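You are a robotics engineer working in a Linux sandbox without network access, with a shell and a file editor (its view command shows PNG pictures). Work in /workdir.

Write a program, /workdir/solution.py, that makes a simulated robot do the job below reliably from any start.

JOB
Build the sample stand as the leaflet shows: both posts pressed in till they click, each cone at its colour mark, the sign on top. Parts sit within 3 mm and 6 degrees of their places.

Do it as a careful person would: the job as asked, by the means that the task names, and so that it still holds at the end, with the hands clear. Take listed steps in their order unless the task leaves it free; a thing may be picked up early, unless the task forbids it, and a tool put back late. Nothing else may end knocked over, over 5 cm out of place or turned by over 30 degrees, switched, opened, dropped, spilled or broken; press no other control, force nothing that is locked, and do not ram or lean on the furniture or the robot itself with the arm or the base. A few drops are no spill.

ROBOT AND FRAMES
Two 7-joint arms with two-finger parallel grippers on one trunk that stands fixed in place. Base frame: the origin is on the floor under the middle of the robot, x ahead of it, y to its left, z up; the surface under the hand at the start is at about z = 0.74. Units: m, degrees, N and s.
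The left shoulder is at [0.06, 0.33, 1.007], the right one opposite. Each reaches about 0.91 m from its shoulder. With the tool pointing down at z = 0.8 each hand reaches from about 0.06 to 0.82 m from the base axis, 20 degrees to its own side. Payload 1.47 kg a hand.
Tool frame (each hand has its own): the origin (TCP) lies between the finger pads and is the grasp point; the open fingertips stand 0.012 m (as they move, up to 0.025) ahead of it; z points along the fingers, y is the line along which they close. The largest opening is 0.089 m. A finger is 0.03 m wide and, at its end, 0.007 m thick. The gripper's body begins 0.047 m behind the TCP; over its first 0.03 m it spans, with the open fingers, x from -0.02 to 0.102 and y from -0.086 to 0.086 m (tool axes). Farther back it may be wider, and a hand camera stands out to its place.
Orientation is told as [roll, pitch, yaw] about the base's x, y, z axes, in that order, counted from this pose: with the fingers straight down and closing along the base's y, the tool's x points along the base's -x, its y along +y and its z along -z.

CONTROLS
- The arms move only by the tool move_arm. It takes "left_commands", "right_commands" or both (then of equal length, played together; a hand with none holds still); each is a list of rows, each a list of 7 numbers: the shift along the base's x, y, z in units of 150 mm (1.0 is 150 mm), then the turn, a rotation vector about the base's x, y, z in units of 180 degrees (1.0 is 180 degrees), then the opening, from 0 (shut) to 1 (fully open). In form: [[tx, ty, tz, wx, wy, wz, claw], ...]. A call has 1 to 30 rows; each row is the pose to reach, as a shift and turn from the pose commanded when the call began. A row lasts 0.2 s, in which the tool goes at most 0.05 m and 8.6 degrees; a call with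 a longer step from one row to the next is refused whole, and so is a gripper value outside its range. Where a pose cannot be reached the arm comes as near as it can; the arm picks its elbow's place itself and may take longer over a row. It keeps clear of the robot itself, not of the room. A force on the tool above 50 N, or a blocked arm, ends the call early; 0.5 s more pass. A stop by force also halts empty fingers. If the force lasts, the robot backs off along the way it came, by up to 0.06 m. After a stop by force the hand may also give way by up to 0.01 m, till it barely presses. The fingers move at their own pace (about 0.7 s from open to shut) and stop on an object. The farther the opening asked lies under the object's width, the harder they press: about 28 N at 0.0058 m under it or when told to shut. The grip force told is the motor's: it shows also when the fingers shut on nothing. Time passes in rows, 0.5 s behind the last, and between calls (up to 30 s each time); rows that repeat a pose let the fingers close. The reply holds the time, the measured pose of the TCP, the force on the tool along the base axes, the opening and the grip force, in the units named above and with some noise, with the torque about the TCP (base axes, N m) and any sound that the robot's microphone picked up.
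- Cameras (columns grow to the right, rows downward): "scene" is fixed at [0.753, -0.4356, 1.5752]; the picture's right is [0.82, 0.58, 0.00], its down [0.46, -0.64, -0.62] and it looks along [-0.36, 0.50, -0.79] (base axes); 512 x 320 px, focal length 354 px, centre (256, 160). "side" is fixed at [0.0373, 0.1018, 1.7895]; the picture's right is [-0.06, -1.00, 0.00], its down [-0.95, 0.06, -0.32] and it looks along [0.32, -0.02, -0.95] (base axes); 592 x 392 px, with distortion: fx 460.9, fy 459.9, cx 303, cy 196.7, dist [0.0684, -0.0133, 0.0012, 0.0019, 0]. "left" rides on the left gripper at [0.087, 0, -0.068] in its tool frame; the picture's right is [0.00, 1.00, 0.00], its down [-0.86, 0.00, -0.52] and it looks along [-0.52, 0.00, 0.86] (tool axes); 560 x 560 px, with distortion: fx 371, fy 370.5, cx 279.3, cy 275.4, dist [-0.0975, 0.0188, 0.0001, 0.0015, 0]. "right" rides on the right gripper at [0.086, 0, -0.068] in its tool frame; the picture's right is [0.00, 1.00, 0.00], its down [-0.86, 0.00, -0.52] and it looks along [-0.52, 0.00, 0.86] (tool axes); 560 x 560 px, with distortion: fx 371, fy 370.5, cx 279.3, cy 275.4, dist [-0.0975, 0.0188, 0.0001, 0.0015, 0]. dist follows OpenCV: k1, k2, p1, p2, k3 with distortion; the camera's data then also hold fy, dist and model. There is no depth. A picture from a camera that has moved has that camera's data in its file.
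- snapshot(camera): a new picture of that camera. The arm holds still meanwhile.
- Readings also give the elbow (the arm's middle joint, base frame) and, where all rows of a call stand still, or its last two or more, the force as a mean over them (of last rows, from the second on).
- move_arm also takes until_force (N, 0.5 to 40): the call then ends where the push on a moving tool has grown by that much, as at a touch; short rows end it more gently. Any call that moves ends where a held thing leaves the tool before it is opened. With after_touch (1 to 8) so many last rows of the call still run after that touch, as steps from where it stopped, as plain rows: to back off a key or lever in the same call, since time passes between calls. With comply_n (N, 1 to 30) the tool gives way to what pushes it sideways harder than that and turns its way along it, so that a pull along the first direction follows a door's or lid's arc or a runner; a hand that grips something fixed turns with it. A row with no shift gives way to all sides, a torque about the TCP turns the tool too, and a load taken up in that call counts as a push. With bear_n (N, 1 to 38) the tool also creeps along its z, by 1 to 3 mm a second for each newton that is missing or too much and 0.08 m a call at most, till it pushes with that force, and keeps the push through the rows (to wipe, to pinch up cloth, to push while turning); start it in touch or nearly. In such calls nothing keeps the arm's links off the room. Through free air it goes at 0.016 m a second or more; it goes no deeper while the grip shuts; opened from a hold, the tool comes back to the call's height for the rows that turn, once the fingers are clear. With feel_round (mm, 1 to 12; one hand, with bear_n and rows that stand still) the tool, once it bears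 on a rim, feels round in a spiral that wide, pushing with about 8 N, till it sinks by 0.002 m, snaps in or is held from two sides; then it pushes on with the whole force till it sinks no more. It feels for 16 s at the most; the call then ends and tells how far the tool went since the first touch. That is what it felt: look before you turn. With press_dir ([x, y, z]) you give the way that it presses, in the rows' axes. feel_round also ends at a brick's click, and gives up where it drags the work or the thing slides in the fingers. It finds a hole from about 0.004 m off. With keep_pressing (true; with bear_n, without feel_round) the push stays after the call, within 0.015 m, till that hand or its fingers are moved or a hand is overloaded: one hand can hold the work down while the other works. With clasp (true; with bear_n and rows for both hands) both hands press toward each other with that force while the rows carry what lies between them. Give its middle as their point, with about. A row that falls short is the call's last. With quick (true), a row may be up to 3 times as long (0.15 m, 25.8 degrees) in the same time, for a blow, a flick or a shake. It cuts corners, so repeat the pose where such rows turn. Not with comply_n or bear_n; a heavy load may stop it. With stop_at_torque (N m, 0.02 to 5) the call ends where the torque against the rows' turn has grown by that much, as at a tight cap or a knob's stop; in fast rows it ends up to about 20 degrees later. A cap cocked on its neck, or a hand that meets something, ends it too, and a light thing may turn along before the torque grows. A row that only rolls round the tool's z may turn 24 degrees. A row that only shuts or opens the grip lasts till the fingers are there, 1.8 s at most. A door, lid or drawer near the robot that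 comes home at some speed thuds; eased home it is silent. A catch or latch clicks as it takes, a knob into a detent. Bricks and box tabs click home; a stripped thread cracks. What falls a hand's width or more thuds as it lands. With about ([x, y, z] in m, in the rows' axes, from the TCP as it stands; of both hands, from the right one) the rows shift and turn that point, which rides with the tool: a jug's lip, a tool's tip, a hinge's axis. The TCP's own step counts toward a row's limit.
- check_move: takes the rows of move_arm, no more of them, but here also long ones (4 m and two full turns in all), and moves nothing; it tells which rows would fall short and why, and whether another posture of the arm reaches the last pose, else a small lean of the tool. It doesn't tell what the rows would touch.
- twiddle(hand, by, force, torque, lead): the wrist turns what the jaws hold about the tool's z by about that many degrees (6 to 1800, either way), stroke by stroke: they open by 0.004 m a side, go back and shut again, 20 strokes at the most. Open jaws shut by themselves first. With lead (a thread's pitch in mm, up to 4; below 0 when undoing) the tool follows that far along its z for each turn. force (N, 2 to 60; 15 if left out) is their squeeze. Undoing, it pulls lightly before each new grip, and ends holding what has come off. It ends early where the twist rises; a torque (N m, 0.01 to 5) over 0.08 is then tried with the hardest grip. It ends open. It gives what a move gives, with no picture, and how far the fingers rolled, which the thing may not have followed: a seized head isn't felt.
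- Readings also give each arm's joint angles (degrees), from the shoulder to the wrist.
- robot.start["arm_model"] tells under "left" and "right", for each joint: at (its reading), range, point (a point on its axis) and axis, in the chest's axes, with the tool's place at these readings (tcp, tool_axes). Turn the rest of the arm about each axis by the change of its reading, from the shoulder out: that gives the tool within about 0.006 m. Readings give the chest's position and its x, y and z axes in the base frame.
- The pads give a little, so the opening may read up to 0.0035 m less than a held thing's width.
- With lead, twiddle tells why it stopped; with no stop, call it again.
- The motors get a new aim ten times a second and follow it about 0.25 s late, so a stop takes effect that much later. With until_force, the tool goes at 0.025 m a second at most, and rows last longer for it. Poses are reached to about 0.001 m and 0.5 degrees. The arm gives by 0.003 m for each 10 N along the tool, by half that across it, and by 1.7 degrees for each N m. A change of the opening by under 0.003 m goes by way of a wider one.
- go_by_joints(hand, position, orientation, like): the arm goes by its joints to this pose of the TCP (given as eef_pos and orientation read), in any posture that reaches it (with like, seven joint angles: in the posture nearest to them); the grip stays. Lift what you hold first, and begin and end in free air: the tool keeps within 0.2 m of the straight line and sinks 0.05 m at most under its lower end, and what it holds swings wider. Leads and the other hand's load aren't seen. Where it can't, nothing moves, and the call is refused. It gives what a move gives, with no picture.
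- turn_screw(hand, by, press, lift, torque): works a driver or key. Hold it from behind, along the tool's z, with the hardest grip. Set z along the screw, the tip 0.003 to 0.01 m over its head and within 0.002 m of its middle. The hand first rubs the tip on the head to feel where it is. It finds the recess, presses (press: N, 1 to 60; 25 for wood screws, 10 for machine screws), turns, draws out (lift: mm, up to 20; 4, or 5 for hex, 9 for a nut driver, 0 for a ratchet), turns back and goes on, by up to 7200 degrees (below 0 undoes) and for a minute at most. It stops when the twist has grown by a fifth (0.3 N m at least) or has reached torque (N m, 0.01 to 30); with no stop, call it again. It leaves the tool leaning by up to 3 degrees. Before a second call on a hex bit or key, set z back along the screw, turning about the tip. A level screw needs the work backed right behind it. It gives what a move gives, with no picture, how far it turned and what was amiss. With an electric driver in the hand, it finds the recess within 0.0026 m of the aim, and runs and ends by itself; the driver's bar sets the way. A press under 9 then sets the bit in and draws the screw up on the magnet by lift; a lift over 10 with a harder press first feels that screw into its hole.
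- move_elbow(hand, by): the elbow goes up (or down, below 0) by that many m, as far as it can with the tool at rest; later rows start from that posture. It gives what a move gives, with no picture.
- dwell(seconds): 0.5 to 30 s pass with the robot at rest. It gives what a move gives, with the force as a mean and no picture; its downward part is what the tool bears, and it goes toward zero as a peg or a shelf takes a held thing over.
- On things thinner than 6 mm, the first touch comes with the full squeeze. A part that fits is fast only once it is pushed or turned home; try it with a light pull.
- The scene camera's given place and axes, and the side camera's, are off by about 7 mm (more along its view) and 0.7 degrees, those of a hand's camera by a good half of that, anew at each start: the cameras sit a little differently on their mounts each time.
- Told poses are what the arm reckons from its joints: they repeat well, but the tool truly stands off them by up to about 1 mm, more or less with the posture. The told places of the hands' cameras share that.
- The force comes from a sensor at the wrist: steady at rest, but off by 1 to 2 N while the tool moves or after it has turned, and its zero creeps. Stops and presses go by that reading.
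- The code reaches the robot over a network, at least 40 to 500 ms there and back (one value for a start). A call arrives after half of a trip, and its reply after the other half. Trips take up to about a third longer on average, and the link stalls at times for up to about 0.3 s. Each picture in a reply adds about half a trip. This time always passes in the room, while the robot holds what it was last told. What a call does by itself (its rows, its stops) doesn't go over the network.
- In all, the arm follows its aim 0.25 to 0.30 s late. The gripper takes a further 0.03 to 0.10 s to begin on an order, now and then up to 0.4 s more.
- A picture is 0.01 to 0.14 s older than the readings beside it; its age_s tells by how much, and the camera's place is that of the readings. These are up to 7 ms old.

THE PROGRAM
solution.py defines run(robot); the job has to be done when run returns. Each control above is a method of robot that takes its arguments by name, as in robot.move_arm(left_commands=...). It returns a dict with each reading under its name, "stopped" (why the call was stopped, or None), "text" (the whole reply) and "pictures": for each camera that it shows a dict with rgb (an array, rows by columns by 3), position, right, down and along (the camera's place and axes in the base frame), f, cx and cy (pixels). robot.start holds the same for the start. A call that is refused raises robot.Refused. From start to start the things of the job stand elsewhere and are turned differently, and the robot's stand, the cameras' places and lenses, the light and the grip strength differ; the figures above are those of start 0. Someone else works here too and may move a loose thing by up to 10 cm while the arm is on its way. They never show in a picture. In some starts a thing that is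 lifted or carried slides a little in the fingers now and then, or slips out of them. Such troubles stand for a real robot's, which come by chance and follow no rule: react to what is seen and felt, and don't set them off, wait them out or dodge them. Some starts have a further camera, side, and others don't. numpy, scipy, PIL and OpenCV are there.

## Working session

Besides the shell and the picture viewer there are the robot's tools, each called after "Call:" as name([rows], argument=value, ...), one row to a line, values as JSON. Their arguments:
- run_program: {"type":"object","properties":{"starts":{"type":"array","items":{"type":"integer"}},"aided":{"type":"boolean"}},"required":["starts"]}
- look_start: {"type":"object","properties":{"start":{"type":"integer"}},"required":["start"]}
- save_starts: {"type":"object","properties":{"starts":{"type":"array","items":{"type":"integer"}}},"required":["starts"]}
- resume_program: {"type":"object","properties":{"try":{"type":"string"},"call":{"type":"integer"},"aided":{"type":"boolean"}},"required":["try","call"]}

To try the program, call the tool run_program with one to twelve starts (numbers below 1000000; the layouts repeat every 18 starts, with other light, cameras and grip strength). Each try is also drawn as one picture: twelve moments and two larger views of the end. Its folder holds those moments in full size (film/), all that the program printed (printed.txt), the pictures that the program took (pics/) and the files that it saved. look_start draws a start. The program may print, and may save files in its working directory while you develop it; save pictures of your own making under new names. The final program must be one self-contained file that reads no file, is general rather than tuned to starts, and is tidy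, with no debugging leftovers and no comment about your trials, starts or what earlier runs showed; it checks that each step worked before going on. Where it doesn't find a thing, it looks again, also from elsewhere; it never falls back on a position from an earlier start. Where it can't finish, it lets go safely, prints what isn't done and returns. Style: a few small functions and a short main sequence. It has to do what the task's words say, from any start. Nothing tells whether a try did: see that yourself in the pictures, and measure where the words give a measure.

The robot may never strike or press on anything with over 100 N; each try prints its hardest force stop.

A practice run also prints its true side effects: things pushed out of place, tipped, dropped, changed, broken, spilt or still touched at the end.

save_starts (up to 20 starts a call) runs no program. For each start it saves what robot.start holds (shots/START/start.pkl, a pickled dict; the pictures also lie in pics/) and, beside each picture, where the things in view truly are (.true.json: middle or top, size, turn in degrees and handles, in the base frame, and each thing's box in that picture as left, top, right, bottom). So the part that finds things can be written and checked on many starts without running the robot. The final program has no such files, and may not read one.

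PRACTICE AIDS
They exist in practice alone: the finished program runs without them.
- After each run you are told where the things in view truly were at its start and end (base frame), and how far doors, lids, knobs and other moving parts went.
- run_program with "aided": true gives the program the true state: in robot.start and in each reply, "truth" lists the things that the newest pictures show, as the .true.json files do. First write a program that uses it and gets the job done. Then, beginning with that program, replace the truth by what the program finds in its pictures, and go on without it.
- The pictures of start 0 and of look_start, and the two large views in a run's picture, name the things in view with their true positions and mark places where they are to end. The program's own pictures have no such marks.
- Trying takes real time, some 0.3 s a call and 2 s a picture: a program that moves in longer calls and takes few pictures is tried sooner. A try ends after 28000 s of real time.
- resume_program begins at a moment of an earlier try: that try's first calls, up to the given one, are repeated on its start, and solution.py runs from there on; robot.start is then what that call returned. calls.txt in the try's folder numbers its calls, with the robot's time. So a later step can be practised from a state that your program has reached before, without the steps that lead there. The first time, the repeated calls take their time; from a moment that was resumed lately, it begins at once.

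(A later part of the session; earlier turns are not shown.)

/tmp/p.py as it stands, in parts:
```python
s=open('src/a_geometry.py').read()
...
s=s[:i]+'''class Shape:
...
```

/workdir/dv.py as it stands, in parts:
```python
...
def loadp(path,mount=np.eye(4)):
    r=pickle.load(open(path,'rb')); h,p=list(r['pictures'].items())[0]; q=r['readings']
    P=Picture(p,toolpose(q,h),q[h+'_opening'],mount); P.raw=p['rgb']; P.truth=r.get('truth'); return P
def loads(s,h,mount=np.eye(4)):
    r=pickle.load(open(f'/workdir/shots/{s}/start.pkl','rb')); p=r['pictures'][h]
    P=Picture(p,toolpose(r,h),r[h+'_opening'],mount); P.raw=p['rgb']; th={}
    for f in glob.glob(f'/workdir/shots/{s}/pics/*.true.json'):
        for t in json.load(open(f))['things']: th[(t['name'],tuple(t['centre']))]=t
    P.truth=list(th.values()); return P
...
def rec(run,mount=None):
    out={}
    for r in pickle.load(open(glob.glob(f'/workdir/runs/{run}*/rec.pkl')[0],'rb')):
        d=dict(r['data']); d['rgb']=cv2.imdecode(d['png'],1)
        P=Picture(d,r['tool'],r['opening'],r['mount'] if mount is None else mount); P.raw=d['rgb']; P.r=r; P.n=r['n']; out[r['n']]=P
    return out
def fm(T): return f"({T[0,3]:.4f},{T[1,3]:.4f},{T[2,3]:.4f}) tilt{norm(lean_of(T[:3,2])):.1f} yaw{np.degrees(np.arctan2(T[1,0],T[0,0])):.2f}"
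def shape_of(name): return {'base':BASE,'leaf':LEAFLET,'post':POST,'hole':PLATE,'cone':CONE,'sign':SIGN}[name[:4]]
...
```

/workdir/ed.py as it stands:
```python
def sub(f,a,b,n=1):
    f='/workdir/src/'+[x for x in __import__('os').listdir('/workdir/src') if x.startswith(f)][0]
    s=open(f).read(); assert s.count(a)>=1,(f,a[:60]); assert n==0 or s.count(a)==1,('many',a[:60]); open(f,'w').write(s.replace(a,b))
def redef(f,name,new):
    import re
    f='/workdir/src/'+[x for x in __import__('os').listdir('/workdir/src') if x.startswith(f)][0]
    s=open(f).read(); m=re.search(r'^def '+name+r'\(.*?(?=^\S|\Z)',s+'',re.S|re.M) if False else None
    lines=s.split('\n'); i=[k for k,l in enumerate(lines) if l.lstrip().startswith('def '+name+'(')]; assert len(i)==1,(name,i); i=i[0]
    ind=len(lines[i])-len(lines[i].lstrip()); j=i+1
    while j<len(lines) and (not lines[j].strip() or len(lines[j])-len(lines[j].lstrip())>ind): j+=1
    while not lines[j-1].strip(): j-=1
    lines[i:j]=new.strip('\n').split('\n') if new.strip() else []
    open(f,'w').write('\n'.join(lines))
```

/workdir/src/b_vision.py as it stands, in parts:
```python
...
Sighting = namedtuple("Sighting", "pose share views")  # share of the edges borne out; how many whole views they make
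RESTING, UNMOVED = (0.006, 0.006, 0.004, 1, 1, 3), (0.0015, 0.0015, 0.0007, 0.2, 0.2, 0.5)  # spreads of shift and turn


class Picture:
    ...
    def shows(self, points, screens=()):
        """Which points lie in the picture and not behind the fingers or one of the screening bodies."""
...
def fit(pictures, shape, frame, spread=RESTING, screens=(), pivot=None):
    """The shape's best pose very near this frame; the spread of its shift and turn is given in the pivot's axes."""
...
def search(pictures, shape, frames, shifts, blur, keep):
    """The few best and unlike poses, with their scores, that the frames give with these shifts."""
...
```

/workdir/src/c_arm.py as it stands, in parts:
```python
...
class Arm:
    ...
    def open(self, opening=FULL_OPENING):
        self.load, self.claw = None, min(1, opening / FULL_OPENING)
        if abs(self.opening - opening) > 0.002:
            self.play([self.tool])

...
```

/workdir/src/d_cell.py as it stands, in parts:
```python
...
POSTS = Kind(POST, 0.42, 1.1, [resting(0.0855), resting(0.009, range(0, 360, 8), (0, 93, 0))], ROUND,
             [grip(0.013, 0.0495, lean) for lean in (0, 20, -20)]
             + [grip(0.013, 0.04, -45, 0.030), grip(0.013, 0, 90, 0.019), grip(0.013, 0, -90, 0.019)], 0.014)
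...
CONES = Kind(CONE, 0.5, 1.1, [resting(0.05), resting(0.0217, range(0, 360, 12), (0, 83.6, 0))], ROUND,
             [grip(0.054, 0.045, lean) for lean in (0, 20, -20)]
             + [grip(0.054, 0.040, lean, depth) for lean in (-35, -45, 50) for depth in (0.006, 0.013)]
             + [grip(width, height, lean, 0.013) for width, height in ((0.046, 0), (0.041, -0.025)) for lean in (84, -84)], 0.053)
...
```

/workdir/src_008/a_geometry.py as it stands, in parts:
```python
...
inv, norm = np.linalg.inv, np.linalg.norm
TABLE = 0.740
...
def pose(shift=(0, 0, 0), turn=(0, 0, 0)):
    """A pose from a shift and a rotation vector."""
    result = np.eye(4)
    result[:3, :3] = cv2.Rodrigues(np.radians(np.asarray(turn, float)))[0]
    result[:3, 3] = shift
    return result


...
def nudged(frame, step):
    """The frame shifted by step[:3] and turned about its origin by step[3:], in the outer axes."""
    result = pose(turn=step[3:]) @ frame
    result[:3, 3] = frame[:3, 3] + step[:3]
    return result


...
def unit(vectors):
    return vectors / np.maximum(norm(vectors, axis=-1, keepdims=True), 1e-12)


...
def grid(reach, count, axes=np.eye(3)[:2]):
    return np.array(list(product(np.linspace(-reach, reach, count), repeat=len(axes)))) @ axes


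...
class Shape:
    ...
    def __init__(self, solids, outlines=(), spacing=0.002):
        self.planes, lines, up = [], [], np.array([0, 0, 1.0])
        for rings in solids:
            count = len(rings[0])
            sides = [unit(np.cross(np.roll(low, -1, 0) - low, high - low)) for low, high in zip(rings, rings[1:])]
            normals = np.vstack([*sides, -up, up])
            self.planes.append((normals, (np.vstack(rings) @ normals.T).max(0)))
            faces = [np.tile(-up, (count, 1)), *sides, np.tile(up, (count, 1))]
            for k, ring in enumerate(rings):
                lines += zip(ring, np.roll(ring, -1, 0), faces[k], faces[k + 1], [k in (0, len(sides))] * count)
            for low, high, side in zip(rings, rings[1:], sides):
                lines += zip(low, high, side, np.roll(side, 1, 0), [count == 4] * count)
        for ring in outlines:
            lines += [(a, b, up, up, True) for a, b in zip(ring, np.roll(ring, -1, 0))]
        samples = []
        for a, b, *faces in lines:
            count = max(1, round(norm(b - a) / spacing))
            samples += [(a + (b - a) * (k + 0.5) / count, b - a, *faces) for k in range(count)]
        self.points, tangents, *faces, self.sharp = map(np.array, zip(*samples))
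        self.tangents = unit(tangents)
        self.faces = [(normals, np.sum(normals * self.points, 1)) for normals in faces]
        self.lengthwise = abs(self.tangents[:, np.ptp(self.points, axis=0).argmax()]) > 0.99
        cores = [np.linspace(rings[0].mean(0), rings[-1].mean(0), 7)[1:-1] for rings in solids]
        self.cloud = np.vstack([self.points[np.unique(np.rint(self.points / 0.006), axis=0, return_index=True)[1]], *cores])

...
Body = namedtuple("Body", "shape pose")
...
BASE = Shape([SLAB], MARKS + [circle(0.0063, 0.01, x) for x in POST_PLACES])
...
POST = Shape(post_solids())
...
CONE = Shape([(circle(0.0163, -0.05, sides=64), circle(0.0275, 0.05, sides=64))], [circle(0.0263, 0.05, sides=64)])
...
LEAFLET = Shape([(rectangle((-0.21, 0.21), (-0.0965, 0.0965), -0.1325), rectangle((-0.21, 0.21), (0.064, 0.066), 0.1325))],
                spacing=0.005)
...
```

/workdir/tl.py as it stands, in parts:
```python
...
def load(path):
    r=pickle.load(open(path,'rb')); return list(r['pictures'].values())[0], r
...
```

View /workdir/v/a.png

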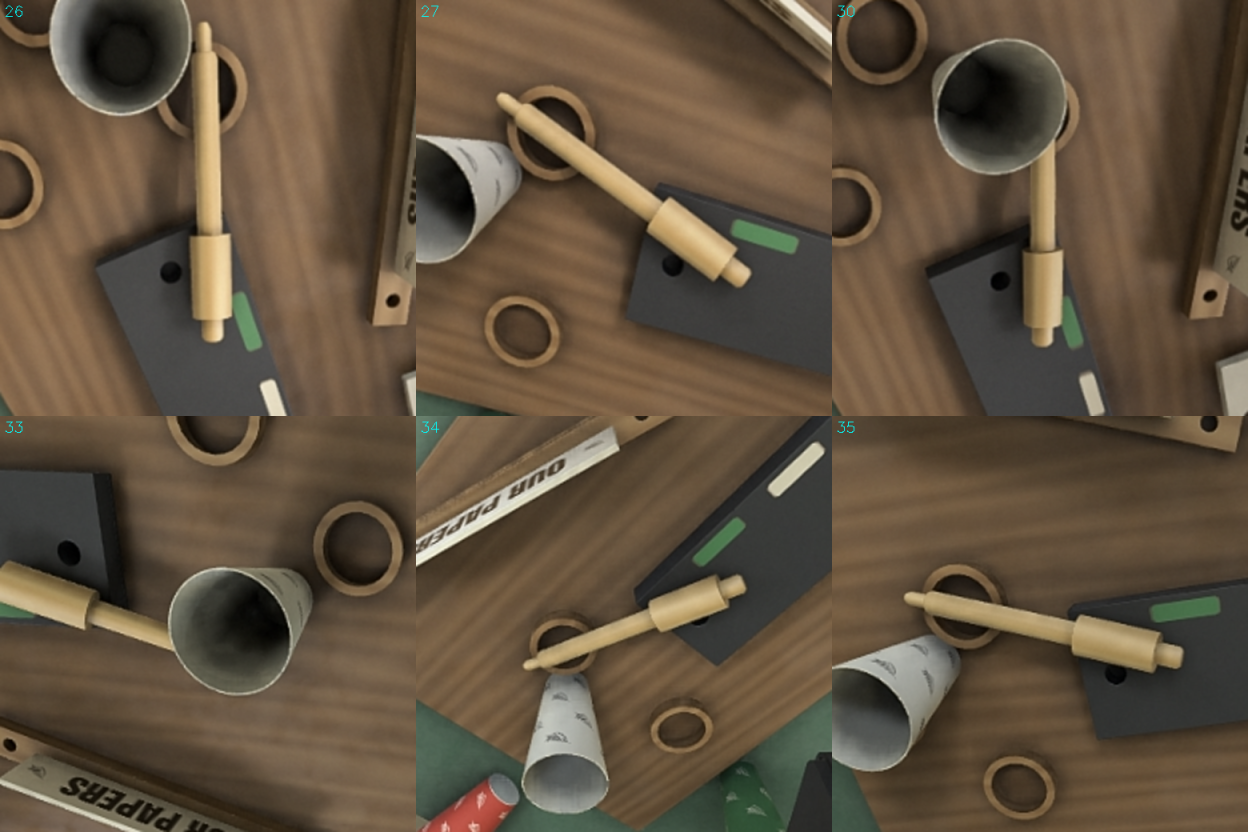

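```bash
cd /workdir && python - <<'E'
from ed import *
redef('b','sweep','''
def sweep(pictures, shape, rests, levels, screens, keep):
    """Rough poses of a shape that rests anywhere in view, in one of these ways and at about one of these levels."""
    cells = np.array(list(product(np.arange(0.2, 0.85, 0.08), np.arange(-0.64, 0.65, 0.08), levels)))
    cells = [cell for cell in cells if any(norm(cell - picture.camera[:3, 3]) < 0.6
                                           and picture.shows(cell + grid(0.04, 2), screens).any() for picture in pictures)]
    rough = search(pictures, shape, [pose(cell) @ rest for cell in cells for rest in rests], grid(0.036, 10), 6, 2 * keep)
    return [frame for _, frame in rough if any(picture.shows(frame[None, :3, 3], screens).any() for picture in pictures)][:keep]


def find_standing(pictures, shape, rests, screens):
    """Sightings of a shape that stands anywhere on the table or on the board."""
    shifts = np.vstack([grid(0.008, 7) + (0, 0, height) for height in (-0.008, 0.004)])
    likely = [search(pictures, shape, [nudged(frame, (0, 0, 0, 0, 0, turn)) for turn in np.arange(-4.5, 5, 1.5)], shifts, 2.5, 1)[0]
              for frame in sweep(pictures, shape, rests, [TABLE + 0.008], screens, 40)]
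    return [fit(pictures, shape, frame, RESTING, screens) for _, frame in sorted(likely, key=lambda entry: -entry[0])[:8]]


def settle(pictures, shape, frame, eye):
    """From a pose that looks about right from the eye, climbs to the score and pose that suit all the pictures best."""
    ray = unit(frame[:3, 3] - eye)
    for step, blur in ((12, 6), (8, 4), (4, 3), (2, 2.5)):
        shifts = (np.linspace(-3, 3, 13)[:, None, None] * ray + grid(0.6, 3)).reshape(-1, 3) * step / 1000
        length = frame[:3, shape.long_axis]
        for axis in (unit(np.cross(length, ray)), length, 0.3 * ray):
            frames = [nudged(frame, np.r_[0, 0, 0, k * step * axis]) for k in (0, -1, 1, -2, 2)]
            score, frame = search(pictures, shape, frames, shifts, blur, 1)[0]
    return score, frame


def find_fallen(pictures, shape, rests, screens):
    """Sightings of a shape that lies anywhere, also aslant or on other things."""
    likely = [settle(pictures, shape, frame, picture.camera[:3, 3]) for picture in pictures[-2:]
              for frame in sweep([picture], shape, rests, TABLE + np.array([0.01, 0.05, 0.09]), screens, 12)]
    return [fit(pictures, shape, frame, FALLEN, screens) for _, frame in sorted(likely, key=lambda entry: -entry[0])[:8]]
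''')
sub('b',"RESTING, UNMOVED = (0.006, 0.006, 0.004, 1, 1, 3), (0.0015, 0.0015, 0.0007, 0.2, 0.2, 0.5)  # spreads of shift and turn\n",
"UNMOVED = (0.0015, 0.0015, 0.0007, 0.2, 0.2, 0.5)  # how far a pose may be off: shift and turn\nRESTING = (0.006, 0.006, 0.004, 1, 1, 3)\nFALLEN = (0.006, 0.006, 0.006, 5, 5, 5)\n")
sub('a',"        self.lengthwise = abs(self.tangents[:, np.ptp(self.points, axis=0).argmax()]) > 0.99\n","        self.long_axis = np.ptp(self.points, axis=0).argmax()\n        self.lengthwise = abs(self.tangents[:, self.long_axis]) > 0.99\n")
E
cat > t13.py <<'E'
from dv import *
R=rec('009_start0')
for ns in eval(sys.argv[1]):
    P=[R[n] for n in ns]; t0=time.time()
    scr=[Body(shape_of(n),T) for n,T,_ in P[-1].r['known'] if n!='post 1']
    S=sorted(find_fallen(P,POST,POSTS.rests[1],scr),key=lambda s:-s.share)
    print(ns,f'{time.time()-t0:.0f}s',' | '.join(f'{s.share:.2f}/{s.views:.1f} {fm(s.pose)[:33]}' for s in S[:3]),flush=True)
E
python t13.py "[(26,27),(29,30),(33,34),(32,33,34)]" > v/o1.txt & python t13.py "[(15,16),(21,22),(34,35),(25,26,27)]" > v/o2.txt; wait; cat v/o1.txt v/o2.txt
```

```text
(26, 27) 12s 0.85/2.0 (0.4003,-0.0225,0.7806) tilt99.1  | 0.66/0.6 (0.6514,0.4170,0.7906) tilt65.6 y | 0.62/0.2 (0.6626,0.4344,0.7292) tilt119.7 
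(29, 30) 14s 0.48/0.9 (0.6363,0.2691,0.7435) tilt95.1 y | 0.42/1.9 (0.6333,0.2678,0.7546) tilt90.2 y | 0.40/0.6 (0.6446,0.2139,0.7375) tilt82.9 y
(33, 34) 12s 0.82/1.4 (0.4001,-0.0235,0.7805) tilt99.1  | 0.82/1.4 (0.4000,-0.0234,0.7805) tilt99.0  | 0.47/1.1 (0.2722,-0.0414,0.7832) tilt89.7 
(32, 33, 34) 13s 0.82/1.4 (0.4001,-0.0235,0.7805) tilt99.1  | 0.81/1.4 (0.4000,-0.0234,0.7805) tilt99.0  | 0.48/1.1 (0.2722,-0.0414,0.7833) tilt89.7 
(15, 16) 8s 0.37/1.2 (0.3135,0.7024,0.7381) tilt74.6 y | 0.36/1.2 (0.2951,0.7353,0.7184) tilt104.0  | 0.34/1.2 (0.2995,0.7240,0.7256) tilt103.9 
(21, 22) 6s 0.47/1.6 (0.3077,0.6965,0.7793) tilt84.9 y | 0.45/1.6 (0.3074,0.6964,0.7807) tilt81.9 y | 0.37/1.2 (0.1986,0.6015,0.7685) tilt83.7 y
(34, 35) 14s 0.85/2.0 (0.3998,-0.0235,0.7810) tilt99.1  | 0.85/2.0 (0.3998,-0.0235,0.7810) tilt99.1  | 0.85/2.0 (0.3999,-0.0236,0.7808) tilt98.9 
(25, 26, 27) 15s 0.82/2.2 (0.4003,-0.0225,0.7805) tilt99.0  | 0.40/1.5 (0.6488,0.1110,0.7392) tilt85.5 y | 0.40/1.6 (0.6230,0.3868,0.7855) tilt68.3 y
```

```bash
cd /workdir && cat > t14.py <<'E'
from dv import *
MS=pickle.load(open('mounts.pkl','rb'))
for s in map(int,sys.argv[1:]):
    T=loads(s,'left').truth; h='right'; M=MS[s,h] if (s,h) not in ((0,'right'),(2,'right'),(16,'right')) else np.eye(4)
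    P=[loadp(f'runs/006_start{s}/{h}{v}.pkl',M) for v in 'AB']
    for p in P: T=T+[t for t in p.truth if not any(t['centre']==u['centre'] for u in T)]
    scr=[Body(sh,pose(t['centre'],(0,0,t['turn']))) for t in T for n,sh in (('leaflet',LEAFLET),('stand base',BASE)) if n in t['name']] if 'turn' in T[0] else print(T[0])
    t0=time.time()
    S=sorted(find_fallen(P,CONE,CONES.rests[1],scr),key=lambda s:-s.share)
    print(s,[t['centre'] for t in T if 'cone' in t['name'] and t['tilt']>45],len(scr),f'{time.time()-t0:.0f}s',' | '.join(f'{s.share:.2f}/{s.views:.1f} {fm(s.pose)[:33]}' for s in S[:4:3]),flush=True)
E
python t14.py 0 2>&1 | head -3 | cut -c1-400
```

```text
{'name': 'white hole plate', 'centre': [0.29, 0.26, 0.768], 'size': [0.248, 0.058, 0.008], 'yaw': -90.0, 'tilt': 0, 'foot_top_z': [0.764, 0.772]}
Traceback (most recent call last):
  File "/workdir/t14.py", line 9, in <module>
```

```bash
cd /workdir && sed -i "s/t\['turn'\]/t['yaw']/; s/ if 'turn' in T\[0\] else print(T\[0\])//" t14.py && (python t14.py 0 3 9 13 > v/o1.txt & python t14.py 16 17 8 > v/o2.txt; wait); cat v/o1.txt v/o2.txt | cut -c1-250
```

```text
0 [[0.444, -0.27, 0.761]] 2 8s 0.75/2.0 (0.4408,-0.2714,0.7703) tilt78.9  | 0.47/1.0 (0.7319,-0.0886,0.8383) tilt87.8 
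3 [[0.649, -0.121, 0.761]] 1 9s 0.80/2.0 (0.6487,-0.1234,0.7652) tilt85.0  | 0.62/1.0 (0.3945,-0.4600,0.8496) tilt73.4 
9 [[0.5, -0.456, 0.761]] 2 8s 0.92/2.0 (0.5000,-0.4571,0.7616) tilt86.6  | 0.60/0.0 (0.6599,-0.1637,0.7432) tilt93.2 
13 [] 1 9s 0.65/1.5 (0.7479,-0.1293,0.7575) tilt88.0  | 0.61/1.5 (0.7213,-0.1271,0.7952) tilt91.5 
16 [[0.644, -0.108, 0.761]] 2 8s 0.82/1.7 (0.6427,-0.1075,0.7545) tilt86.3  | 0.76/1.1 (0.6408,-0.0333,0.7452) tilt84.9 
17 [[0.465, -0.358, 0.761]] 2 9s 0.95/2.0 (0.4632,-0.3577,0.7650) tilt87.4  | 0.60/0.8 (0.6885,-0.1203,0.7604) tilt81.9 
8 [] 2 9s 0.65/0.3 (0.6844,-0.2111,0.7561) tilt90.5  | 0.43/2.0 (0.6051,-0.2525,0.8414) tilt72.5 
```

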